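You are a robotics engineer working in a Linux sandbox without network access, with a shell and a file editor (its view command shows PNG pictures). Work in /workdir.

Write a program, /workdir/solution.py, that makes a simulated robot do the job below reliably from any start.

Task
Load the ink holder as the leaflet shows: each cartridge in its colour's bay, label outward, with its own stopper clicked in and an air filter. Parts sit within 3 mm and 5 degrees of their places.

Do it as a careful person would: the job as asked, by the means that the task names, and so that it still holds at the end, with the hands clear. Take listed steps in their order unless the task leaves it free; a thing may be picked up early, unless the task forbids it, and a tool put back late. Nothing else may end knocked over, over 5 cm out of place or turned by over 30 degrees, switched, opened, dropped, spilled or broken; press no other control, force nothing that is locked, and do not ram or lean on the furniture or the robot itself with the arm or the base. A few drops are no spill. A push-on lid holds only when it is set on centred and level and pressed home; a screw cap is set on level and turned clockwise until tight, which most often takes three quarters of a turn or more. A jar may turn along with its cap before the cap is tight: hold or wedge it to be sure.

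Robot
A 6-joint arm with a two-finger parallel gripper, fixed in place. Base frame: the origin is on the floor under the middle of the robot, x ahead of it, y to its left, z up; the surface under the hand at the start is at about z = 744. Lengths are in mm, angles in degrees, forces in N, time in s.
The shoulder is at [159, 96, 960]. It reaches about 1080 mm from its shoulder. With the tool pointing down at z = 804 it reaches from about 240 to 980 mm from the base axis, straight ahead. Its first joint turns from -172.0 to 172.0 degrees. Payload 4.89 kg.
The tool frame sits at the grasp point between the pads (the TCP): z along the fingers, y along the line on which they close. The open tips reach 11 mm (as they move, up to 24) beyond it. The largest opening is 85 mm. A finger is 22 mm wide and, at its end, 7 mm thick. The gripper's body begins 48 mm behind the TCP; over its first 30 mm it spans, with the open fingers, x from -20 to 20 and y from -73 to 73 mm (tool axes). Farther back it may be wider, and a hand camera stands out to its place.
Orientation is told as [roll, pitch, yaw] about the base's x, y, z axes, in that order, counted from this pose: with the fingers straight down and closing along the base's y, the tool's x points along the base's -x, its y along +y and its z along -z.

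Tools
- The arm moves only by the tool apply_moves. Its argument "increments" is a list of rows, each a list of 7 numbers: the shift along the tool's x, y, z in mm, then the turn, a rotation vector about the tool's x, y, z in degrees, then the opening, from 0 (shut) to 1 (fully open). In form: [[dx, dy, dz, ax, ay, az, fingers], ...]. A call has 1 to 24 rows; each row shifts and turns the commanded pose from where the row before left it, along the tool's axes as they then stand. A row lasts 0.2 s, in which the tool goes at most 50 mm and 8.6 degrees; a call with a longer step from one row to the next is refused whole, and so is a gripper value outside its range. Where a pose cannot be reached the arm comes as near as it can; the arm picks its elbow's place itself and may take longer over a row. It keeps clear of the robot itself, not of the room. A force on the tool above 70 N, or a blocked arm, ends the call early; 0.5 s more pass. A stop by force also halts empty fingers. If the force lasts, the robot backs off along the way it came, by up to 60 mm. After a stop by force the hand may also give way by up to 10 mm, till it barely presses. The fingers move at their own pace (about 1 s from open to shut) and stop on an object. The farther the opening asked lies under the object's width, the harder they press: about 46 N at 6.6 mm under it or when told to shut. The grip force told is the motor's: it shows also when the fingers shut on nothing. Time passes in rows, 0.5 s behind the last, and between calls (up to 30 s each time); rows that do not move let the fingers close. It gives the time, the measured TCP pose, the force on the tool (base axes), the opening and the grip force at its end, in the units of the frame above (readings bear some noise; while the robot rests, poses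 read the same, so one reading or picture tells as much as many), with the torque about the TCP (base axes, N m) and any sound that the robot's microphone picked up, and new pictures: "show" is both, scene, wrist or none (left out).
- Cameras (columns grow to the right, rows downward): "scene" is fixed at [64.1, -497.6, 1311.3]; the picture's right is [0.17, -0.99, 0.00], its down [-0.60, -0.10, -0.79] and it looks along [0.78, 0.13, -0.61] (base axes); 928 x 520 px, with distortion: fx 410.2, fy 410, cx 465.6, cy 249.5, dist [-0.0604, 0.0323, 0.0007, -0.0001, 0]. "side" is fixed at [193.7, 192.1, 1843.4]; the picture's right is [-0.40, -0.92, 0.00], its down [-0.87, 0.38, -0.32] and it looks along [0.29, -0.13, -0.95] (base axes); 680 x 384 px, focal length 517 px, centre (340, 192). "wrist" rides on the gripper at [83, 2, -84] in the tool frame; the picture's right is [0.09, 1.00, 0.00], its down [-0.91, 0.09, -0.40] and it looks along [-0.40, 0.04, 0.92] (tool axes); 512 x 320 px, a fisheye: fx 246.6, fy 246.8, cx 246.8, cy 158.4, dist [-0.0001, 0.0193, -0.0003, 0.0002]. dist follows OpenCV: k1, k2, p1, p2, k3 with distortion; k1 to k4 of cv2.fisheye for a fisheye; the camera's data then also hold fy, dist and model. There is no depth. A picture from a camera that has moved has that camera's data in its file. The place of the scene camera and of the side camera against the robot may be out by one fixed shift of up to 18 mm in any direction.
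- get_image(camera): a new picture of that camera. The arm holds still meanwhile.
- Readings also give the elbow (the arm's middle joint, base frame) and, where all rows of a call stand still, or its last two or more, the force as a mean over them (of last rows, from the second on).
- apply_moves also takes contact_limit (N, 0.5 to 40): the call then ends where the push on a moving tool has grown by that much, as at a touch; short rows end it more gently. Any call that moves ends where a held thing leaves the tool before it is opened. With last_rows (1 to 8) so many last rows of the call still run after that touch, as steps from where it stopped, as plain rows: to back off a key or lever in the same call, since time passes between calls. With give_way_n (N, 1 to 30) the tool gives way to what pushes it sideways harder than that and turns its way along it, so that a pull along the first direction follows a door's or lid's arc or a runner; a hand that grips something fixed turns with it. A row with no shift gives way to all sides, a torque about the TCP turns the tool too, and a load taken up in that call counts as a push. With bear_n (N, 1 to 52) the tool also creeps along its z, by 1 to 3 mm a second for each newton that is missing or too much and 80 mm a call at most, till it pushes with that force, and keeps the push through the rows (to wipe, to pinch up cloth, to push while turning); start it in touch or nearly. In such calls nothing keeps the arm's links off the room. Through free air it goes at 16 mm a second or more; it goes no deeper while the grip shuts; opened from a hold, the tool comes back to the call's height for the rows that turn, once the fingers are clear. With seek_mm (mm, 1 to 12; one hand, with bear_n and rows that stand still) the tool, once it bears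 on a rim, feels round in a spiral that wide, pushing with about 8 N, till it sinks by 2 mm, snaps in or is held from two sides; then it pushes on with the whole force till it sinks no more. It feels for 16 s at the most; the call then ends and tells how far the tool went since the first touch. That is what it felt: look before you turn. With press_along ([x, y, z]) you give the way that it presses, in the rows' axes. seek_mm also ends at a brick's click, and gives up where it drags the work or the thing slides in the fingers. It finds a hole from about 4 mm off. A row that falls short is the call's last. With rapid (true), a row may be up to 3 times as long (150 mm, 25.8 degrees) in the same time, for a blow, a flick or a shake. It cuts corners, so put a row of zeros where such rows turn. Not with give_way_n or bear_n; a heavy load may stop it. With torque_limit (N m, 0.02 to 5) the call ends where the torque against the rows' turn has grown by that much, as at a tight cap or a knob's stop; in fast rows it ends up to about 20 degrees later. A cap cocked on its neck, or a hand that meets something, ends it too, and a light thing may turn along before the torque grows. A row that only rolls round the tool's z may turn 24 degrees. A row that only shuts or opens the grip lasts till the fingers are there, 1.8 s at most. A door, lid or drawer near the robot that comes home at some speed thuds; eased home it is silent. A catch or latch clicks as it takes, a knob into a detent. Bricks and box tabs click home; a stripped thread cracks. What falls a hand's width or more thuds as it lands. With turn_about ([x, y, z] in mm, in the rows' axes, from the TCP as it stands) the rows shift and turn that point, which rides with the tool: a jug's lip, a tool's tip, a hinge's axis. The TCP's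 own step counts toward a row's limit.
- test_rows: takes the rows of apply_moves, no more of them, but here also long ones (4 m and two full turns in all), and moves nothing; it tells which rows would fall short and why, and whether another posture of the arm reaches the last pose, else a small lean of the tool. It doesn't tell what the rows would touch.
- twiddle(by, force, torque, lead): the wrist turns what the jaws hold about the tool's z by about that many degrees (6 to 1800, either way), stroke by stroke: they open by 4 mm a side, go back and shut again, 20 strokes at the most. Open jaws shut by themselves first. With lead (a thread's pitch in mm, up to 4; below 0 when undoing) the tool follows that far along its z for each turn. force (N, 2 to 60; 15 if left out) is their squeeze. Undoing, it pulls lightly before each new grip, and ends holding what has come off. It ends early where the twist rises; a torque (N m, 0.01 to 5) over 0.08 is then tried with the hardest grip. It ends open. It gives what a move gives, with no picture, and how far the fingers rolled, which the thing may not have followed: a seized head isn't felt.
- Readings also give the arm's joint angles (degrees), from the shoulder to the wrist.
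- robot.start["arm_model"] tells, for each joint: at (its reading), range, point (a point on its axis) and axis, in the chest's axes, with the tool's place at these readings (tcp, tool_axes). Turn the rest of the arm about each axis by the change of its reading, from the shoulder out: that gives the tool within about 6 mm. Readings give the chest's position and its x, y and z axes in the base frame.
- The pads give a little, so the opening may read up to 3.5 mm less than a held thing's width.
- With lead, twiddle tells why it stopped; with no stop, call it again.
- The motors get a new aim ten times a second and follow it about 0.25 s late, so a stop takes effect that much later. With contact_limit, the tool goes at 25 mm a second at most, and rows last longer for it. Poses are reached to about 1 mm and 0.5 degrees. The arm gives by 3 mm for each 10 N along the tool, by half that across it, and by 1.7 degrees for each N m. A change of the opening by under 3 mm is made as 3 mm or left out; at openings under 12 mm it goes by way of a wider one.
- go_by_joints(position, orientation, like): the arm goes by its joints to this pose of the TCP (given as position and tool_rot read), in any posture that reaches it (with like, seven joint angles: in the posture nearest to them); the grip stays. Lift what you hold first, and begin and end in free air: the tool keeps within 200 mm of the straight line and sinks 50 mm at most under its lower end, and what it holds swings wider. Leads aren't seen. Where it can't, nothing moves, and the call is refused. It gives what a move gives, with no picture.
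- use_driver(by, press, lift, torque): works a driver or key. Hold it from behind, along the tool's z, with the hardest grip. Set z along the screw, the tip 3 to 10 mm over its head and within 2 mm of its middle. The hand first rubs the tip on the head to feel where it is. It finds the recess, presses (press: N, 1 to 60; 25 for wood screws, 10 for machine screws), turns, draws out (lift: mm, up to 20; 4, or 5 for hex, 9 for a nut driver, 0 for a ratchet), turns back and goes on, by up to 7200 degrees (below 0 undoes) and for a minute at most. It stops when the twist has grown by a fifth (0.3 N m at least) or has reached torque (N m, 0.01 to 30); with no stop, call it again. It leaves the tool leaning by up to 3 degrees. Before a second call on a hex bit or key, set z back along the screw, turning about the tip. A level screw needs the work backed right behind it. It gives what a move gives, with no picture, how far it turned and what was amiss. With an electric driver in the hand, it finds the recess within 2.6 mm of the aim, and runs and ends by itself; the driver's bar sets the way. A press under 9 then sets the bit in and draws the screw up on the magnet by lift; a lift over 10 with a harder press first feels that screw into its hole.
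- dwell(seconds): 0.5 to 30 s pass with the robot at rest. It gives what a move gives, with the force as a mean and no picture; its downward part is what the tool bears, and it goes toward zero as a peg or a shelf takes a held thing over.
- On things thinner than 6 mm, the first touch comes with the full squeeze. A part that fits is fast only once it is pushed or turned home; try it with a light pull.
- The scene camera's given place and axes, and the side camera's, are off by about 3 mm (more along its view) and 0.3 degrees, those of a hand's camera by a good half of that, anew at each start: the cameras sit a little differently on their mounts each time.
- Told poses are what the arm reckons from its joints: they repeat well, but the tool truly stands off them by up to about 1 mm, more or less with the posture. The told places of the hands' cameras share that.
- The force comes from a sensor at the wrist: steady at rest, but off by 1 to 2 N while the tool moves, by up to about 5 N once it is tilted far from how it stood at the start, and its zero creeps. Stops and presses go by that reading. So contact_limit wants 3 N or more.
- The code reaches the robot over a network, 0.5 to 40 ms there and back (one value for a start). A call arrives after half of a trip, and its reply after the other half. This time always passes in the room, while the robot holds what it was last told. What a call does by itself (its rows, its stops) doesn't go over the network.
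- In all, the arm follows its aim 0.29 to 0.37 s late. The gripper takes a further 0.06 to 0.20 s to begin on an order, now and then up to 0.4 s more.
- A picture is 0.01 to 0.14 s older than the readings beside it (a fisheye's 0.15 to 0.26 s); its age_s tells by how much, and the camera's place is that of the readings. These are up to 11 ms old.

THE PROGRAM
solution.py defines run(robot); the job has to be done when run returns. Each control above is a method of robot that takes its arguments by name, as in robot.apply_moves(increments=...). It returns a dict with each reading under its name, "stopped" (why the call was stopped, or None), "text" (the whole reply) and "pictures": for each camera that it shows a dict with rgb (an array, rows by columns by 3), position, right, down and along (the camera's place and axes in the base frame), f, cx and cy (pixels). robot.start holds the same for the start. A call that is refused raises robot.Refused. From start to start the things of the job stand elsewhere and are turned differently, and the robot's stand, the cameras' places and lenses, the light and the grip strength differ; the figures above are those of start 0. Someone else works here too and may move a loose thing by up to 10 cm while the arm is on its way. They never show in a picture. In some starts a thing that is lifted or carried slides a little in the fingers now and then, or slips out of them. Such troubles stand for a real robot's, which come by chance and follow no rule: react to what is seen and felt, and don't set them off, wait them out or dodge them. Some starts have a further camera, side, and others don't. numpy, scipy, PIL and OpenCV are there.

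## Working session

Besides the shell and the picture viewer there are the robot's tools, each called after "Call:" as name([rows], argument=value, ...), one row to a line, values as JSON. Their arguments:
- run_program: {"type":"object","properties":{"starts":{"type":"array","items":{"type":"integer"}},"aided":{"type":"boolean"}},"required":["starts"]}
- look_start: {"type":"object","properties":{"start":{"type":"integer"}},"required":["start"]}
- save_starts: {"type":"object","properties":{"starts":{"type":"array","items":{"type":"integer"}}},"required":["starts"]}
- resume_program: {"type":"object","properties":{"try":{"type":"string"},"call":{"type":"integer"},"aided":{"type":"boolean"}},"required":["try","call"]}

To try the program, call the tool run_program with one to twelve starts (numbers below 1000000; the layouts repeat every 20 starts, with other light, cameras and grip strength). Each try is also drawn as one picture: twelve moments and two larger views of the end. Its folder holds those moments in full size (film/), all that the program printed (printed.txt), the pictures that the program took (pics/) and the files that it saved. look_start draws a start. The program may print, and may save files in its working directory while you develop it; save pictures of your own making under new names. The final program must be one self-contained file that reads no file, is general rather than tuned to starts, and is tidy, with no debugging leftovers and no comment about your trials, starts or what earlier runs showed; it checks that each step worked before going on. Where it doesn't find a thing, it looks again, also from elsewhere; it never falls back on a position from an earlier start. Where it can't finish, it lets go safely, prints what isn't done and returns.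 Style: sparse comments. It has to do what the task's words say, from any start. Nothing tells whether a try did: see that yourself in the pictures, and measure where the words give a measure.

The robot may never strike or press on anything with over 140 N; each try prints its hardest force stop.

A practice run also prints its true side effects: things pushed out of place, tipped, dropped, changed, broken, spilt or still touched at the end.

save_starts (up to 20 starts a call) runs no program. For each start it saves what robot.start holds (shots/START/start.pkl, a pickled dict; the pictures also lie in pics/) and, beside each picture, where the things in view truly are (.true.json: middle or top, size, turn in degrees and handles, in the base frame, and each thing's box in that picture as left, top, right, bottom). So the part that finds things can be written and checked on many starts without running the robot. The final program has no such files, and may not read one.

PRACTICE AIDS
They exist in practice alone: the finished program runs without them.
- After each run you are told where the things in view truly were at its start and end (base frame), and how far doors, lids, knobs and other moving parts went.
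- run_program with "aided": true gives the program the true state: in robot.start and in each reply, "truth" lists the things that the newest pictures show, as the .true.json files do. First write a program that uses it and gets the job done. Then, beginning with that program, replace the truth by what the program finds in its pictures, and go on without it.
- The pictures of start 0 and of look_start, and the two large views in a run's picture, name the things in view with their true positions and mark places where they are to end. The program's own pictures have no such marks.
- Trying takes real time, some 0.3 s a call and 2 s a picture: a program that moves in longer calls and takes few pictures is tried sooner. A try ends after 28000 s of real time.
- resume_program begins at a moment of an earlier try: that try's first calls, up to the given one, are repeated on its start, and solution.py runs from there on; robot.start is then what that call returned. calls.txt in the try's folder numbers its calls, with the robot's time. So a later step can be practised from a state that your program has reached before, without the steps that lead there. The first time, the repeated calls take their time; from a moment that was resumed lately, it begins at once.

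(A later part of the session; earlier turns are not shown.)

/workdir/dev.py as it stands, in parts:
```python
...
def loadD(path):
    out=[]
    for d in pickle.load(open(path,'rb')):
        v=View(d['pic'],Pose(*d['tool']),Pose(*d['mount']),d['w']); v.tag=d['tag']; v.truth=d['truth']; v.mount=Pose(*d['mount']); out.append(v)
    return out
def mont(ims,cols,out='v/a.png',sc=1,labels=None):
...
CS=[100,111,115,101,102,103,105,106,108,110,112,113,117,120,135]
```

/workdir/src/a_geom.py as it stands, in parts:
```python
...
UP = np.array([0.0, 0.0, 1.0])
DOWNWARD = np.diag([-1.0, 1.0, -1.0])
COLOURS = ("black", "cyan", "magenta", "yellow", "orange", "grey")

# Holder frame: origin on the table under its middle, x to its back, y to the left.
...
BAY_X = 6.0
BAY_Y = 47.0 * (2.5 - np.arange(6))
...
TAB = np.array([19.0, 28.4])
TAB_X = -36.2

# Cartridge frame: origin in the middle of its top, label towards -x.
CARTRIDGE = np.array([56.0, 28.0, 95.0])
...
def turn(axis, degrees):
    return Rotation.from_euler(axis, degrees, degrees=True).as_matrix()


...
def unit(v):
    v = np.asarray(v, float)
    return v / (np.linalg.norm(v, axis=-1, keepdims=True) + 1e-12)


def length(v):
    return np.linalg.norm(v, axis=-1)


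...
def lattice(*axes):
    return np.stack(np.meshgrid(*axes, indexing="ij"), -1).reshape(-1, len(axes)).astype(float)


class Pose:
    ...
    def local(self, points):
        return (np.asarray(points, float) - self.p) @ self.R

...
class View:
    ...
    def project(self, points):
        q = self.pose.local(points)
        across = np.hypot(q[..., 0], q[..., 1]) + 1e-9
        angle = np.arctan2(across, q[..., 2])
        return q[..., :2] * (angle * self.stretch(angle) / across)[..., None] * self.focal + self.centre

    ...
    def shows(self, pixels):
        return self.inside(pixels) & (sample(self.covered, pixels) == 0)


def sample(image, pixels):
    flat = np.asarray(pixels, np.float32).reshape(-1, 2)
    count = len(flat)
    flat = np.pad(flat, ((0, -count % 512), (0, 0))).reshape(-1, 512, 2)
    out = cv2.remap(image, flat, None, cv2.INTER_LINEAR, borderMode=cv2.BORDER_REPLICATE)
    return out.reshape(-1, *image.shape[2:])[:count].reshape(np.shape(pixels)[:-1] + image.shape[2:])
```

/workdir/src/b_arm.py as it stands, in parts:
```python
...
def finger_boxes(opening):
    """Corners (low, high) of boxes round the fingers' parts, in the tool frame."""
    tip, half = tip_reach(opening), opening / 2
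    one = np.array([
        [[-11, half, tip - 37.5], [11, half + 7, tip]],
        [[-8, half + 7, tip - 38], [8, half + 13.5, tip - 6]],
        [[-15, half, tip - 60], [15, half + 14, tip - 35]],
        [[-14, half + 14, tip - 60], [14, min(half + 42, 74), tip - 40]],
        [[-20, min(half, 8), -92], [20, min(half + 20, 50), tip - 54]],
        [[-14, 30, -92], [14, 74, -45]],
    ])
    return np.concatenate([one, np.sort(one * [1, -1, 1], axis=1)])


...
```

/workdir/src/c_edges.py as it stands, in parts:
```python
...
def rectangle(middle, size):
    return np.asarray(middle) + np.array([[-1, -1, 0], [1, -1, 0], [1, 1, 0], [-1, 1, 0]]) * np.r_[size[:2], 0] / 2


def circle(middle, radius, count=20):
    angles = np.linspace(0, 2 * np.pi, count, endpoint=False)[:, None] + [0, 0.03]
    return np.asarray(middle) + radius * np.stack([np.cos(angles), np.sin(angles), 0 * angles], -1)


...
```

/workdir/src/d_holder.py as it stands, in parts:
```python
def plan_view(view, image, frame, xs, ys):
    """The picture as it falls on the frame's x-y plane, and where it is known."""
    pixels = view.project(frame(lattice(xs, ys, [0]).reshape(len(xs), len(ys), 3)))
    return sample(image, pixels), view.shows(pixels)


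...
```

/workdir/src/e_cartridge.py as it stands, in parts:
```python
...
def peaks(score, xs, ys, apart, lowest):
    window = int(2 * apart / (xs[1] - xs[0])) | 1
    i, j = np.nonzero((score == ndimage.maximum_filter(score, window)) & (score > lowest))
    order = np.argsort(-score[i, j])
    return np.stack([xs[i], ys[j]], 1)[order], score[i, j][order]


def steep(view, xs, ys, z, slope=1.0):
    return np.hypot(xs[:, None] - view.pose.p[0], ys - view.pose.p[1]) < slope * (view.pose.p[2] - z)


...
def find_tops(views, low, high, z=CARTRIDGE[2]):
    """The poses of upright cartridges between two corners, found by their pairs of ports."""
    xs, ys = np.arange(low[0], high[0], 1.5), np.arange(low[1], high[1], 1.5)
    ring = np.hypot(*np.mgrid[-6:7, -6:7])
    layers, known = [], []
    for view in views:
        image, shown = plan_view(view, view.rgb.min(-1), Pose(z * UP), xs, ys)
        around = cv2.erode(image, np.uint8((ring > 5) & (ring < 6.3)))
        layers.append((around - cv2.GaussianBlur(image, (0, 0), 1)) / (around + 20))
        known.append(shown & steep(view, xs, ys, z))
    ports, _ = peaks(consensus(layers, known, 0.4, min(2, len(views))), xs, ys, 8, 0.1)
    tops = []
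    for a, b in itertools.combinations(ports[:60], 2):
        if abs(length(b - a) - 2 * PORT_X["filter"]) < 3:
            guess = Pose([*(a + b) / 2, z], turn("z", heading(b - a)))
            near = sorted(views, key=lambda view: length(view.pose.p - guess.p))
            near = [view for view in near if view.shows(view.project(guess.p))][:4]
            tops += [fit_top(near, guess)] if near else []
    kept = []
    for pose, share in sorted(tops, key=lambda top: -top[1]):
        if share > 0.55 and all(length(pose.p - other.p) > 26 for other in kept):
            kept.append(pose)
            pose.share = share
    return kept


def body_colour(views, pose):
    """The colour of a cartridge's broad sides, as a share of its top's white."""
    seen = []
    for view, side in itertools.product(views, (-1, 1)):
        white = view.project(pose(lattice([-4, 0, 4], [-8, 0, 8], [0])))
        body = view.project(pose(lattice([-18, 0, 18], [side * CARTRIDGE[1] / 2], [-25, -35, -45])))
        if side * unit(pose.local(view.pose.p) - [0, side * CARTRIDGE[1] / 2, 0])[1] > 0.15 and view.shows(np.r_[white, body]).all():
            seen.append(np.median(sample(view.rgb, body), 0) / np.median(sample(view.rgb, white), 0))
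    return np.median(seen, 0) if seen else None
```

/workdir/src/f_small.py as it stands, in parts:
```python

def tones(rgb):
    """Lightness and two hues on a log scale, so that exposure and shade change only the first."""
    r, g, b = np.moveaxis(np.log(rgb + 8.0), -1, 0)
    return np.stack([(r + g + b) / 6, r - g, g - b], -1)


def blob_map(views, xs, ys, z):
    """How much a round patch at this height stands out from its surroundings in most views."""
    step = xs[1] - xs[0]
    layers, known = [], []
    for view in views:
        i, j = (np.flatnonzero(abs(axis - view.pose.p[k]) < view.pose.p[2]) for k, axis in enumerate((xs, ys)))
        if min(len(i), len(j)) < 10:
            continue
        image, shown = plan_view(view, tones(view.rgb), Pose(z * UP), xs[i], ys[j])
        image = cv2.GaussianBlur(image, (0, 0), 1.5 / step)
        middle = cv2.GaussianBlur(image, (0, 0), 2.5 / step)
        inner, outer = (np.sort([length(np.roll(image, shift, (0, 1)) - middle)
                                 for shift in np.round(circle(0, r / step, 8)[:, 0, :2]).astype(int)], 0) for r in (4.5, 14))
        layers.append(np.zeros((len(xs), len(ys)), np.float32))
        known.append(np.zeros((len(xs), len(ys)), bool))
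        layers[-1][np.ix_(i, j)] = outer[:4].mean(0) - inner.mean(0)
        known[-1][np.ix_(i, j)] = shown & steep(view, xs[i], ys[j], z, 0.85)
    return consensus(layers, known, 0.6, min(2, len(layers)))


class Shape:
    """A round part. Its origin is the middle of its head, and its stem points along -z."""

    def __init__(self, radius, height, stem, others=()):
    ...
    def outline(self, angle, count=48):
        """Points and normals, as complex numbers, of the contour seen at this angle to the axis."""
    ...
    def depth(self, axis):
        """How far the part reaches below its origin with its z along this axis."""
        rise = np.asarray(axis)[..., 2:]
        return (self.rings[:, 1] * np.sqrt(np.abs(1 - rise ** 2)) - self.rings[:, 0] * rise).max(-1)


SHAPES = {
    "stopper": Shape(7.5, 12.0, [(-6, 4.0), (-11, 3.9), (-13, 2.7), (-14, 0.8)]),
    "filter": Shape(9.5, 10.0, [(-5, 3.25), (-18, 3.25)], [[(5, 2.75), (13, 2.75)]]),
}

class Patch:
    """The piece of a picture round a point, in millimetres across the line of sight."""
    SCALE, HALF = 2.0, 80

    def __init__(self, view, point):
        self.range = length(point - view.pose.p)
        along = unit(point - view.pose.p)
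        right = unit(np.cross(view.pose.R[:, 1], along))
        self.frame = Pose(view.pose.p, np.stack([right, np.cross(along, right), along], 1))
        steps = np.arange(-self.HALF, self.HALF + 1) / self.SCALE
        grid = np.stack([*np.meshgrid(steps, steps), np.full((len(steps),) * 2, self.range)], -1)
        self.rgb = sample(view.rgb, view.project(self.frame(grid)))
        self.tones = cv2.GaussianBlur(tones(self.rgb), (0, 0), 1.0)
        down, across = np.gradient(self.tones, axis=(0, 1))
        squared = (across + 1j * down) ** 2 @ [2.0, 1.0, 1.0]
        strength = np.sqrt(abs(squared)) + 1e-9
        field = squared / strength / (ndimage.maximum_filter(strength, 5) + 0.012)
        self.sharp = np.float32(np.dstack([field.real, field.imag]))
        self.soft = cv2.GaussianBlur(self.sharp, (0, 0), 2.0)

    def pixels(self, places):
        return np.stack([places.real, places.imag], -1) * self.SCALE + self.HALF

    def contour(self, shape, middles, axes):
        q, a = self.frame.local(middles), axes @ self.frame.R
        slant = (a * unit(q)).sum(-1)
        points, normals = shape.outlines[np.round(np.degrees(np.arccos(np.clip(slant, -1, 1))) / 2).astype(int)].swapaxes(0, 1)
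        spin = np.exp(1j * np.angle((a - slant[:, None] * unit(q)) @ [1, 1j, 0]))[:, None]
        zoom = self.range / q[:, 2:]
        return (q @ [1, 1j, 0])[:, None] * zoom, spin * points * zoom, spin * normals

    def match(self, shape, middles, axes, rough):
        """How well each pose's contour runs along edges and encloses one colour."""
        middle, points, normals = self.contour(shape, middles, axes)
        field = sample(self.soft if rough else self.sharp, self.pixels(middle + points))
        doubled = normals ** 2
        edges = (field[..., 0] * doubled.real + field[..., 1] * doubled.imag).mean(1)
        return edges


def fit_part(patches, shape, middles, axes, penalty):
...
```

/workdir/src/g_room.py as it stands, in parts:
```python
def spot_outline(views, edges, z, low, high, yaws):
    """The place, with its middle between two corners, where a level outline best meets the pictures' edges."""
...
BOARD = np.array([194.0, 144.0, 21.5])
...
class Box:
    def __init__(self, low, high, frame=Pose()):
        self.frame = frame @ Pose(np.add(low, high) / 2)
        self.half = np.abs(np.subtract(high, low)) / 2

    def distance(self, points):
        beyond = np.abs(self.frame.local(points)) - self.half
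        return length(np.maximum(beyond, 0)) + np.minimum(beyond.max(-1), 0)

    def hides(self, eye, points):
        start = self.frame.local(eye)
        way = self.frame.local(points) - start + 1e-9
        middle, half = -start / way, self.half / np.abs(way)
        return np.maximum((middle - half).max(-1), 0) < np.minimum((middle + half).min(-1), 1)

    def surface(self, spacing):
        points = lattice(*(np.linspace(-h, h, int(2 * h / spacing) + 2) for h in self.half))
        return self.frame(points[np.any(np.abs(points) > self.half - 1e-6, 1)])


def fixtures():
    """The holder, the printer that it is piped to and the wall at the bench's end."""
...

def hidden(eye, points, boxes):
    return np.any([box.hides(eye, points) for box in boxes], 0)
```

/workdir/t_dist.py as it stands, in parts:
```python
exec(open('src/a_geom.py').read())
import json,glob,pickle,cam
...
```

View /workdir/v/a.png

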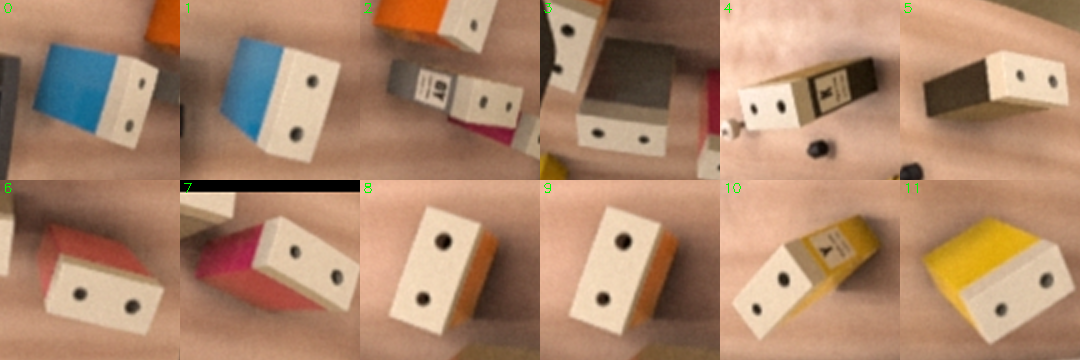

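```bash
cd /workdir && python - <<'E'
import re
s=open('src/e_cartridge.py').read()
s=s[:s.index('def body_colour')]+'''def tones(rgb):
    """Lightness and two hues on a log scale, so that exposure and shade change only the first."""
    r, g, b = np.moveaxis(np.log(rgb + 8.0), -1, 0)
    return np.stack([(r + g + b) / 6, r - g, g - b], -1)


def tone_at(view, points):
    return np.median(tones(sample(view.rgb, view.project(points))), 0)


def colour_gaps(tone):
    """How unlike each of the six colours a tone is, given against white."""
    tone = np.clip(tone, [-0.7, -1.0, -0.7], [0.2, 1.2, 1.1])
    return length((tone[..., None, :] - np.array(list(TONES.values()))) * [2.0, 1.5, 1.0])


def body_tone(views, pose, boxes):
    """A cartridge's colour against its white cap, from the sides that are seen most squarely."""
    seen = []
    for view, (x, y) in itertools.product(views, [(1, 0), (0, 1), (0, -1)]):
        out = np.array([x, y, 0]) * (CARTRIDGE / 2 + 0.1)
        row = out + np.outer(np.linspace(-0.3, 0.3, 5), np.array([y, x, 0]) * CARTRIDGE)
        cap, body = pose(row - 7 * UP), pose(np.concatenate([row - z * UP for z in (24, 34, 44)]))
        both = np.r_[cap, body]
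        if view.shows(view.project(both)).all() and not hidden(view.pose.p, both, boxes).any():
            seen.append((unit(pose.local(view.pose.p) - out) @ unit(out), tone_at(view, body) - tone_at(view, cap)))
    best = sorted(seen, key=lambda side: -side[0])[:3]
    return np.median([tone for _, tone in best], 0) if best else None
'''
s=s.replace("            pose.share = share\n","")
open('src/e_cartridge.py','w').write(s)
s=open('src/f_small.py').read()
s='\n\n'+s[s.index('def blob_map'):]
s=s.replace("def blob_map(views, xs, ys, z):","def blob_map(views, xs, ys, z, boxes):")
s=s.replace('''        known[-1][np.ix_(i, j)] = shown & steep(view, xs[i], ys[j], z, 0.85)
''','''        behind = hidden(view.pose.p, lattice(xs[i][::2], ys[j][::2], [z]), boxes).reshape(len(i[::2]), -1)
        behind = behind.repeat(2, 0).repeat(2, 1)[:len(i), :len(j)]
        known[-1][np.ix_(i, j)] = shown & ~behind & steep(view, xs[i], ys[j], z, 0.85)
''')
s=s[:s.index('class Patch')]+'''class Patch:
    """The piece of a picture round a point, in millimetres across the line of sight."""
    SCALE, HALF = 2.0, 90

    def __init__(self, view, point, boxes=()):
        self.range = length(point - view.pose.p)
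        along = unit(point - view.pose.p)
        right = unit(np.cross(view.pose.R[:, 1], along))
        self.frame = Pose(view.pose.p, np.stack([right, np.cross(along, right), along], 1))
        steps = np.arange(-self.HALF, self.HALF + 1) / self.SCALE
        grid = np.stack([*np.meshgrid(steps, steps), np.full((len(steps),) * 2, self.range)], -1)
        self.rgb = sample(view.rgb, view.project(self.frame(grid)))
        self.tones = cv2.GaussianBlur(tones(self.rgb), (0, 0), 1.0)
        in_sight = ndimage.binary_erosion(~hidden(view.pose.p, self.frame(grid * (1 - 9 / self.range)), boxes), iterations=2)
        self.sharp = np.float32(np.dstack([edge_field(self.tones) * in_sight[..., None], in_sight]))
        self.soft = cv2.GaussianBlur(self.sharp, (0, 0), 2.0)

    def pixels(self, places):
        return np.stack([places.real, places.imag], -1) * self.SCALE + self.HALF

    def contour(self, shape, middles, axes):
        q, a = self.frame.local(middles), axes @ self.frame.R
        slant = (a * unit(q)).sum(-1)
        nearest = np.round(np.degrees(np.arccos(np.clip(slant, -1, 1))) / 2).astype(int)
        points, normals = shape.outlines[nearest].swapaxes(0, 1)
        spin = np.exp(1j * np.angle((a - slant[:, None] * unit(q)) @ [1, 1j, 0]))[:, None]
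        zoom = self.range / q[:, 2:]
        return (q @ [1, 1j, 0])[:, None] * zoom, spin * points * zoom, spin * normals

    def match(self, shape, middles, axes, rough):
        """How well each pose's contour runs along edges, and how much of it is in sight."""
        middle, points, normals = self.contour(shape, middles, axes)
        field = sample(self.soft if rough else self.sharp, self.pixels(middle + points))
        doubled = normals ** 2
        return (field[..., 0] * doubled.real + field[..., 1] * doubled.imag).mean(1), field[..., 2].mean(1)


def edge_field(image):
    """The picture's edges as vectors at twice their normals' angles, about one long where they are distinct."""
    down, across = np.gradient(image, axis=(0, 1))
    squared = (across + 1j * down) ** 2 @ [2.0, 1.0, 1.0]
    strength = np.sqrt(abs(squared)) + 1e-9
    field = squared / strength / (ndimage.maximum_filter(strength, 5) + 0.012)
    return np.float32(np.dstack([field.real, field.imag]))


def climb(score, places, turns, scale=1.0):
    """Improves guesses, as places and unit vectors, by ever finer random steps. Gives the best (score, place, turn)."""
    random = np.random.default_rng(0)
    for keep, shift, swing in ((400, 3, 0.05), (80, 1.5, 0.12), (30, 0.8, 0.1), (10, 0.5, 0.06), (4, 0.25, 0.03), (2, 0.1, 0.015)):
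        places, turns = places[:keep], turns[:keep]
        for _ in range(3):
            noise = random.normal(size=(len(places) * 24, 3 + turns.shape[1]))
            noise[::24] = 0
            tried = places.repeat(24, 0) + scale * shift * noise[:, :3], unit(turns.repeat(24, 0) + swing / scale * noise[:, 3:])
            scores = score(*tried, shift > 1)
            best = scores.reshape(-1, 24).argmax(1) + 24 * np.arange(len(places))
            best = best[np.argsort(-scores[best])]
            places, turns = tried[0][best], tried[1][best]
    return scores[best[0]], places[0], turns[0]


def fit_part(patches, shape, middles, axes, penalty):
    def score(middles, axes, rough):
        met, seen = np.mean([patch.match(shape, middles, axes, rough) for patch in patches], 0)
        return met / np.maximum(0.75 * seen + 0.25, 0.6) - penalty(middles, axes)
    return climb(score, middles, axes)


def fit_resting(views, place, floor, boxes):
    """The stopper or filter that best explains a place on a level floor: (score, kind, middle, axis)."""
    patches = [Patch(view, place, boxes) for view in views]
    walls = [box for box in boxes if box.distance(place) < 25 and box.top > floor + 8]
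    angles = [*lattice([62, 90, 122], np.arange(0, 360, 20)), *[(0, 0), (180, 0)] * 3]
    guesses = Rotation.from_euler("yz", angles, degrees=True).apply(UP)

    def misplaced(middles, axes):
        gap = middles[:, 2] - shape.depth(axes) - floor
        sunk = sum(np.maximum(5 - wall.distance(middles), 0) + np.maximum(-wall.distance(middles - shape.tip * axes), 0)
                   for wall in walls)
        return 0.003 * abs(gap) + 0.03 * (np.maximum(abs(gap - 1) - 2, 0) + sunk)

    fits = []
    for kind, shape in SHAPES.items():
        middles = np.c_[np.tile(place[:2], (len(guesses), 1)), floor + shape.depth(guesses)]
        score, middle, axis = fit_part(patches, shape, middles, guesses, misplaced)
        fits.append((score, kind, middle, axis))
    return max(fits, key=lambda fit: fit[0])


def spot_parts(views, boxes):
    """Places on the bench and on what stands on it where a small part may lie, the likeliest first."""
    spots = []
    for z, low, high in ((8, *BENCH), (19, *BENCH), (30, (-262, -560), (200, -100)),
                         (54, (-60, -160), (60, 160)), (115, (-40, -150), (50, 150))):
        xs, ys = np.arange(low[0], high[0], 2.0), np.arange(low[1], high[1], 2.0)
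        places, scores = peaks(blob_map(views, xs, ys, z, [box for box in boxes if box.top > z + 8]), xs, ys, 8, 0.06)
        places = np.c_[places, np.full(len(places), z)]
        free = np.min([box.distance(places) for box in boxes], 0) > 2
        resting = z - floor_under(places, boxes) < 22
        spots += zip(scores[free & resting], places[free & resting])
    kept = []
    for _, place in sorted(spots, key=lambda spot: -spot[0]):
        if all(length((place - other) * [1, 1, 0.5]) > 14 for other in kept):
            kept.append(place)
    return kept
'''
open('src/f_small.py','w').write(s)
s=open('src/a_geom.py').read()
s=s.replace('''COLOURS = ("black", "cyan", "magenta", "yellow", "orange", "grey")
''','''
# In the leaflet's order, which is also that of the bays from left to right; see tones() for the figures.
TONES = {"black": (-0.62, 0.0, -0.03), "cyan": (-0.33, -0.9, -0.35), "magenta": (-0.32, 1.1, -0.6),
         "yellow": (-0.3, 0.14, 1.1), "orange": (-0.33, 0.68, 0.8), "grey": (-0.21, 0.0, -0.05)}
COLOURS = list(TONES)
''').replace("TAB_X = -36.2\n","TAB_X = -36.2\nBENCH = (-262, -620), (300, 590)\n")
open('src/a_geom.py','w').write(s)
s=open('src/g_room.py').read()
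a=s.index("    def hides"); b=s.index("    def surface")
s=s[:a]+'''    def entry(self, starts, ends):
        """The share of each line that lies before the box; 1 where it misses."""
        start = self.frame.local(starts)
        way = self.frame.local(ends) - start + 1e-9
        middle, half = -start / way, self.half / np.abs(way)
        first, last = np.maximum((middle - half).max(-1), 0), np.minimum((middle + half).min(-1), 1)
        return np.where(first < last, first, 1.0)

'''+s[b:]
s=s.replace("        self.half = np.abs(np.subtract(high, low)) / 2\n","        self.half = np.abs(np.subtract(high, low)) / 2\n        self.top = self.frame.p[2] + np.abs(self.frame.R[2]) @ self.half\n")
s=s[:s.index("def hidden")]+'''def hidden(eye, points, boxes):
    return np.any([box.entry(eye, points) < 1 for box in boxes] + [points[..., 2] < -99], 0)


def floor_under(points, boxes):
    return points[..., 2] * (1 - np.min([box.entry(points, points * [1, 1, 0]) for box in boxes], 0))
'''
open('src/g_room.py','w').write(s)
s=open('src/b_arm.py').read()
s=s.replace("[8, half + 13.5, tip - 6]","[8, half + 14.2, tip - 5.6]")
open('src/b_arm.py','w').write(s)
E
cat > t3.py <<'E'
from dev import *
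from multiprocessing import Pool
cv2.setNumThreads(1)
def one(s):
    V=loadD(f'data/C{s}.pkl'); S=[v for v in V if v.tag=='survey']
    tops=find_tops(S,(-270,-200),(240,560)); T=[]
    for v in S:
        for t in v.truth:
            if all(length(t['centre']-u['centre'])>8 for u in T): T.append(t)
    sc,B=spot_outline(S,outline(rectangle([0,0,0],BOARD),4),21.5,(-150,-450),(120,-180),np.arange(-90,90,2))
    sc,L=spot_outline(S,outline([[0,-200,0],[0,200,0]],4,closed=False),4,(100,120),(300,350),np.arange(-25,25,1.))
    boxes=fixtures()+[Box([-97,-72,-21.5],[97,72,0],B),Box([0,-220,0],[20,220,310],L@Pose(R=turn('y',22)))]+[Box([-28,-14,-95],[28,14,0],p) for p in tops]
    C=[(min([t for t in T if 'cart' in t['name']],key=lambda t:length(t['centre'][:2]-p.p[:2]))['name'].split()[0],body_tone(S,p,boxes)) for p in tops]
    t0=time.time(); P=spot_parts(S,boxes); t1=time.time(); o=''
    for p in P[:30]:
        W=sorted([v for v in S if v.shows(v.project(circle(p,14,6)[:,0])).all() and not hidden(v.pose.p,p+4*UP,boxes)],key=lambda v:length(v.pose.p-p))[:5]
        if not W: o+=' --'; continue
        sc,k,m,a=fit_resting(W,p,floor_under(p,boxes),boxes)
        t=[t for t in T if 'cart' not in t['name'] and length(t['centre'][:2]-p[:2])<11]
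        for u in t: u['hit']=1
        o+=' %s%2.0f%s'%(k[0],100*sc,'' if not t else '*' if k in t[0]['name'] else '!')
    o+='\n    bays'
    for k,y in enumerate(BAY_Y):
        W=[v for v in V if v.tag[0]=='bay' and abs(v.tag[1]-k)<=1]
        sc,kd,m,a=max([fit_resting(W,np.array([BAY_X+x,y,22]),12,boxes) for x in (-15,0,15)],key=lambda f:f[0])
        o+=' %s%2.0f%s'%(kd[0],100*sc,'*'*any(abs(t['centre'][0])<35 and abs(t['centre'][1]-y)<14 for t in T))
    print(s,len(P),'%.0fs'%(t1-t0),o,[(t['name'],t['centre']) for t in T if 'cart' not in t['name'] and 'hit' not in t],flush=True)
    return C
R=sum(Pool(2).map(one,CS),[])
for n in COLOURS:
    c=np.array([r[1] for r in R if r[0]==n and r[1] is not None]); g=colour_gaps(c)
    print(n,len(c),c.mean(0),c.min(0),c.max(0),g.argmin(1))
E
export OMP_NUM_THREADS=1 OPENBLAS_NUM_THREADS=1; time python t3.py
```

```text
115 139 4s  s64* s67* s59* s31 s63 f72* f73* s35 f74* f72* f72* s50 f54* s32 s31 s34 s45 f57 f17 s26 s29 f57 s16 f17 s23 s35 s26 s25 s22 f18
    bays s28 s25 s25 s31* s26 s32 [('black stopper', array([-10.16, -24.41,  20.48]))]
100 118 4s  s67* s58* s63* s32 s61* s64 s32 s33 s22 s31 f50* f60* f59* f58* s26 f60* s29 s21 s29 s19 s52 s35 s22 f25 s21 s31 s45 s18 s19 s30
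    bays s31 f80* s25 s26 s27 s29 [('air filter', array([23.34, 76.22, 27.59]))]
101 182 4s  s62* s60* s38 s49* s33 f71* f76* s60 f75* f69* s59 f76* s37 s59* f69* s33 s35 s63 f18 s19 s19 s21 s62 s19 s36 f33 s20 f32 s42 s34
    bays s28 s27 f28 s26 s29 s77* []
111 156 4s  s73* s59* s62* s39 s67 s32 s32 s37 s65* f77* f67* f70* f65* f63* s62 s39 f57* f18 f18 f46 s22 s26 s40 s35 s60 f20 f14 f39 s35 s26
    bays s35 s38 s36 s39 s37 s68 []
105 132 4s  s63* s65* s63 s58* s34 s31 s61* f73* s33 f70* f71* f70* s34 f61* s60 f65* s33 f34 s25 s36 s33 s26 s56 f35 s32 s32 s28 s34 s20 s31
    bays s31 s28 s24 s27 s26 s29 []
102 130 4s  s65* s66* s67* s60 s38 s31 s34 f65* f69* f72* f61* s59* f73* s56 f63* s34 f61 s23 s44 s37 s23 s27 s19 s34 s21 f18 s19 f22 s36 s36
    bays s31 s26 s27 s27 s23 s28 []
103 135 4s  s59* s60* s63* s32 s64 s60* s36 s36 f65* f63* f63* s32 f49* f61* s59 s34 s39 s41 s35 s22 f61* s32 s35 s35 s25 s31 s23 s26 s20 s17
    bays f29 f27 s29 s26 s28 s37 []
106 129 4s  s64* s61* s64 s58* s31 s43 s35 s58* s34 f54* f61* f60* f62* f65* f62* s21 s38 s23 s36 s48 s21 s48 s22 s53 s23 s27 s22 s19 s29 s23
    bays f29 s26 f26 s25 s26 s30 []
108 155 4s  s60* s65* s68* s62 s29 s34 s34 f71* f70* f71* s55* f68* s30 s62 f67* f37 s22 f60* f32 s22 s29 s32 s34 f68 f26 s18 s27 f18 s34 s19
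    bays s31 s31 s27 s26 s27 f31 []
112 116 4s  s61* s62* s59* s64 s30 s59* s31 s34 f66* f61* s56 s62 f67* f63* s29 f54* s26 f38 f64* s20 f22 f58 s24 s36 s31 s29 f20 s21 s29 s24
    bays s28 s24 s26 f24 s74* s27 []
110 153 4s  s60* s63* s61* s31 s40 f72* s63 s61* f70* f73* s57 f74* f69* s33 s35 f72* s16 s38 s22 s34 s37 s21 s32 s19 s36 s37 s38 s28 s22 s32
    bays s33 s27 s28 s26 f26 s29 []
113 139 4s  s63* s64* s64* s32 s63 s35 s61* f67* f66* s34 f73* s31 s32 f66* f65* s24 s34 s55 s28 f68* s30 s33 s21 s35 s22 f23 s24 s20 s28 s36
    bays s29 s25 f23 s26 f79* s27 []
135 132 4s  s65* s64* s61* s66 s31 s32 s30 f62* f67* f68* s30 f65* s24 f53* f66* s37 f28 s28 s50 s28 s33 s23 s20 s34* s35 f27 s24 s19 f18 s26
    bays s26 s25 s21 s31* s22 s28 []
117 124 4s  s61* s64* s63* s38 s62 s34 s35 s33 f58* s56* f56* f60* f62* f53* f60* s38 s34 s27 s46 s21 s32 s20 s24 s23 s21 s56 s19 s24 s27 s38
    bays s33 s26 s25 s25 s26 s29 []
120 344 4s  s71* s69* s37 s48* s32 s67 f69* s35 f78* s64* f72* s59 f70* f66* s32 f18 s21 s17 s21 s34 s22 s26 f30 s33 s34 s32 s35 s33 s23 s22
    bays s31 f79* s28 s27 s30 s33 [('air filter', array([23.7 , 76.08, 27.52]))]
black 15 [-0.59  0.12  0.18] [-0.68  0.06  0.11] [-0.42  0.23  0.32] [0 0 0 0 0 0 0 0 0 0 0 0 0 0 0]
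cyan 15 [-0.28 -0.88 -0.36] [-0.5  -2.15 -0.5 ] [-0.19 -0.42 -0.2 ] [1 1 5 1 1 1 1 1 1 1 1 1 1 1 5]
magenta 15 [-0.28  1.03 -0.55] [-0.31  0.7  -1.01] [-0.21  1.31 -0.09] [2 2 2 2 2 2 2 2 2 2 2 2 2 2 2]
yellow 15 [-0.32  0.16  1.78] [-0.46  0.11  1.07] [-0.18  0.21  2.72] [3 3 3 3 3 3 3 3 3 3 3 3 3 3 3]
orange 15 [-0.41  0.71  1.16] [-0.59  0.55  0.34] [-0.26  0.86  2.21] [4 4 4 4 4 4 4 4 4 4 4 4 4 4 4]
grey 15 [-0.22  0.01 -0.01] [-0.3  -0.03 -0.07] [-0.15  0.11  0.19] [5 5 5 5 5 5 5 5 5 5 5 5 5 5 5]
real	3m21.458s
user	6m10.190s
sys	0m1.512s
```

```bash
cd /workdir && python - <<'E'
from dev import *
ims=[]
for s in (115,135):
    V=loadD(f'data/C{s}.pkl'); p=np.array([-10.16,-24.41,20.48])
    W=[v for v in V if v.tag[0]=='bay' and abs(v.tag[1]-3)<=1]+[v for v in V if v.tag[0]=='part' and length(v.tag[2]-p)<10]
    for v in W:
        P=Patch(v,p+[10,0,0]); g=cv2.GaussianBlur(P.rgb,(0,0),1.5); print(s,v.pose.p,g[90,90],g[110,90],g[70,90]); ims.append(g*120/g[70,90].mean())
mont(ims,5,sc=1.2)
E
```

```text
115 [  5.89  22.66 169.82] [4.44 3.28 2.17] [6.96 4.82 3.08] [12.27  9.92  7.72]
115 [  6.39 -23.69 169.81] [4.2  2.92 2.24] [6.3  4.49 3.04] [10.08  7.72  5.39]
115 [  6.24 -70.55 170.01] [4.26 2.66 2.42] [6.63 4.98 3.11] [4.84 2.94 2.34]
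135 [  5.76  23.13 170.48] [2.86 1.69 0.94] [2.97 1.39 0.64] [13.76 12.9   9.86]
135 [  6.28 -23.88 170.58] [3.22 2.73 1.59] [7.59 7.55 5.32] [10.34  8.98  7.14]
135 [  6.52 -69.91 170.38] [4.82 3.45 1.96] [7.96 6.49 3.56] [8.07 7.01 4.37]
135 [ 60.64 -64.58 161.46] [3.22 2.87 1.88] [8.76 7.67 7.43] [54.16 52.36 49.62]
135 [-36.56 -66.68 176.  ] [6.49 4.07 3.31] [10.18  8.42  7.36] [7.23 5.09 3.82]
135 [-11.59  28.92 176.04] [3.58 2.35 2.26] [2.34 2.42 1.55] [19.53 17.88 17.04]
```

View /workdir/v/a.png

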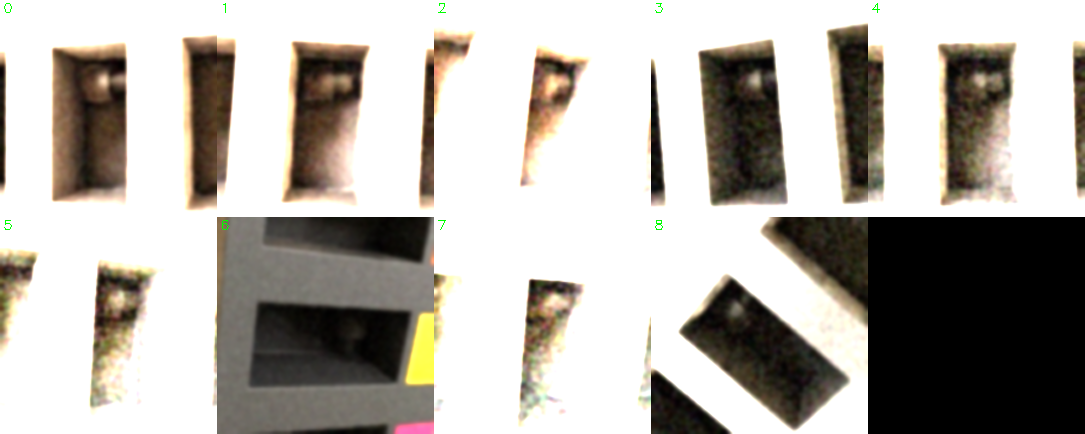

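```bash
cd /workdir && cat >> src/f_small.py <<'E'


def bay_oddness(views):
    """How much each bay's floor, seen from straight above, differs from the others'."""
    floors = []
    for view, y in zip(views, BAY_Y):
        image, _ = plan_view(view, view.rgb.mean(-1), Pose([BAY_X, y, 20]), np.arange(-26, 26.5), np.arange(-12, 12.5))
        image = np.log(cv2.GaussianBlur(image, (0, 0), 1.5) + 2)
        floors.append(image - cv2.GaussianBlur(image, (0, 0), 4))
    return np.percentile(np.abs(floors - np.median(floors, 0)), 97, axis=(1, 2))
E
python - <<'E'
from dev import *
for s in CS:
    V=loadD(f'data/C{s}.pkl'); B=[v for v in V if v.tag[0]=='bay']; print(s,bay_oddness(B),[round(v.pose.p[2]) for v in B])
E
```

```text
100 [0.1  0.71 0.09 0.09 0.12 0.15] [170, 170, 170, 170, 171, 170]
111 [0.12 0.11 0.07 0.12 0.16 0.59] [220, 170, 170, 169, 169, 170]
115 [0.09 0.08 0.07 0.36 0.08 0.11] [170, 170, 170, 170, 170, 171]
101 [0.09 0.09 0.06 0.09 0.09 0.54] [170, 170, 170, 170, 170, 170]
102 [0.1  0.07 0.06 0.06 0.09 0.13] [170, 170, 170, 170, 170, 170]
103 [0.13 0.09 0.06 0.06 0.09 0.16] [170, 170, 171, 170, 170, 171]
105 [0.1  0.07 0.07 0.06 0.1  0.14] [170, 170, 170, 170, 170, 170]
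106 [0.09 0.09 0.07 0.08 0.07 0.13] [170, 170, 170, 170, 170, 170]
108 [0.11 0.08 0.05 0.04 0.08 0.1 ] [170, 170, 170, 170, 170, 170]
110 [0.1  0.1  0.08 0.07 0.09 0.12] [180, 170, 170, 171, 170, 170]
112 [0.12 0.09 0.08 0.1  0.69 0.14] [171, 171, 170, 170, 170, 170]
113 [0.16 0.14 0.12 0.13 0.88 0.15] [219, 169, 170, 169, 170, 170]
117 [0.11 0.1  0.06 0.06 0.07 0.11] [171, 191, 171, 170, 170, 170]
120 [0.13 0.58 0.15 0.08 0.13 0.14] [170, 170, 170, 170, 170, 170]
135 [0.14 0.15 0.15 0.39 0.14 0.16] [170, 170, 170, 171, 170, 171]
```

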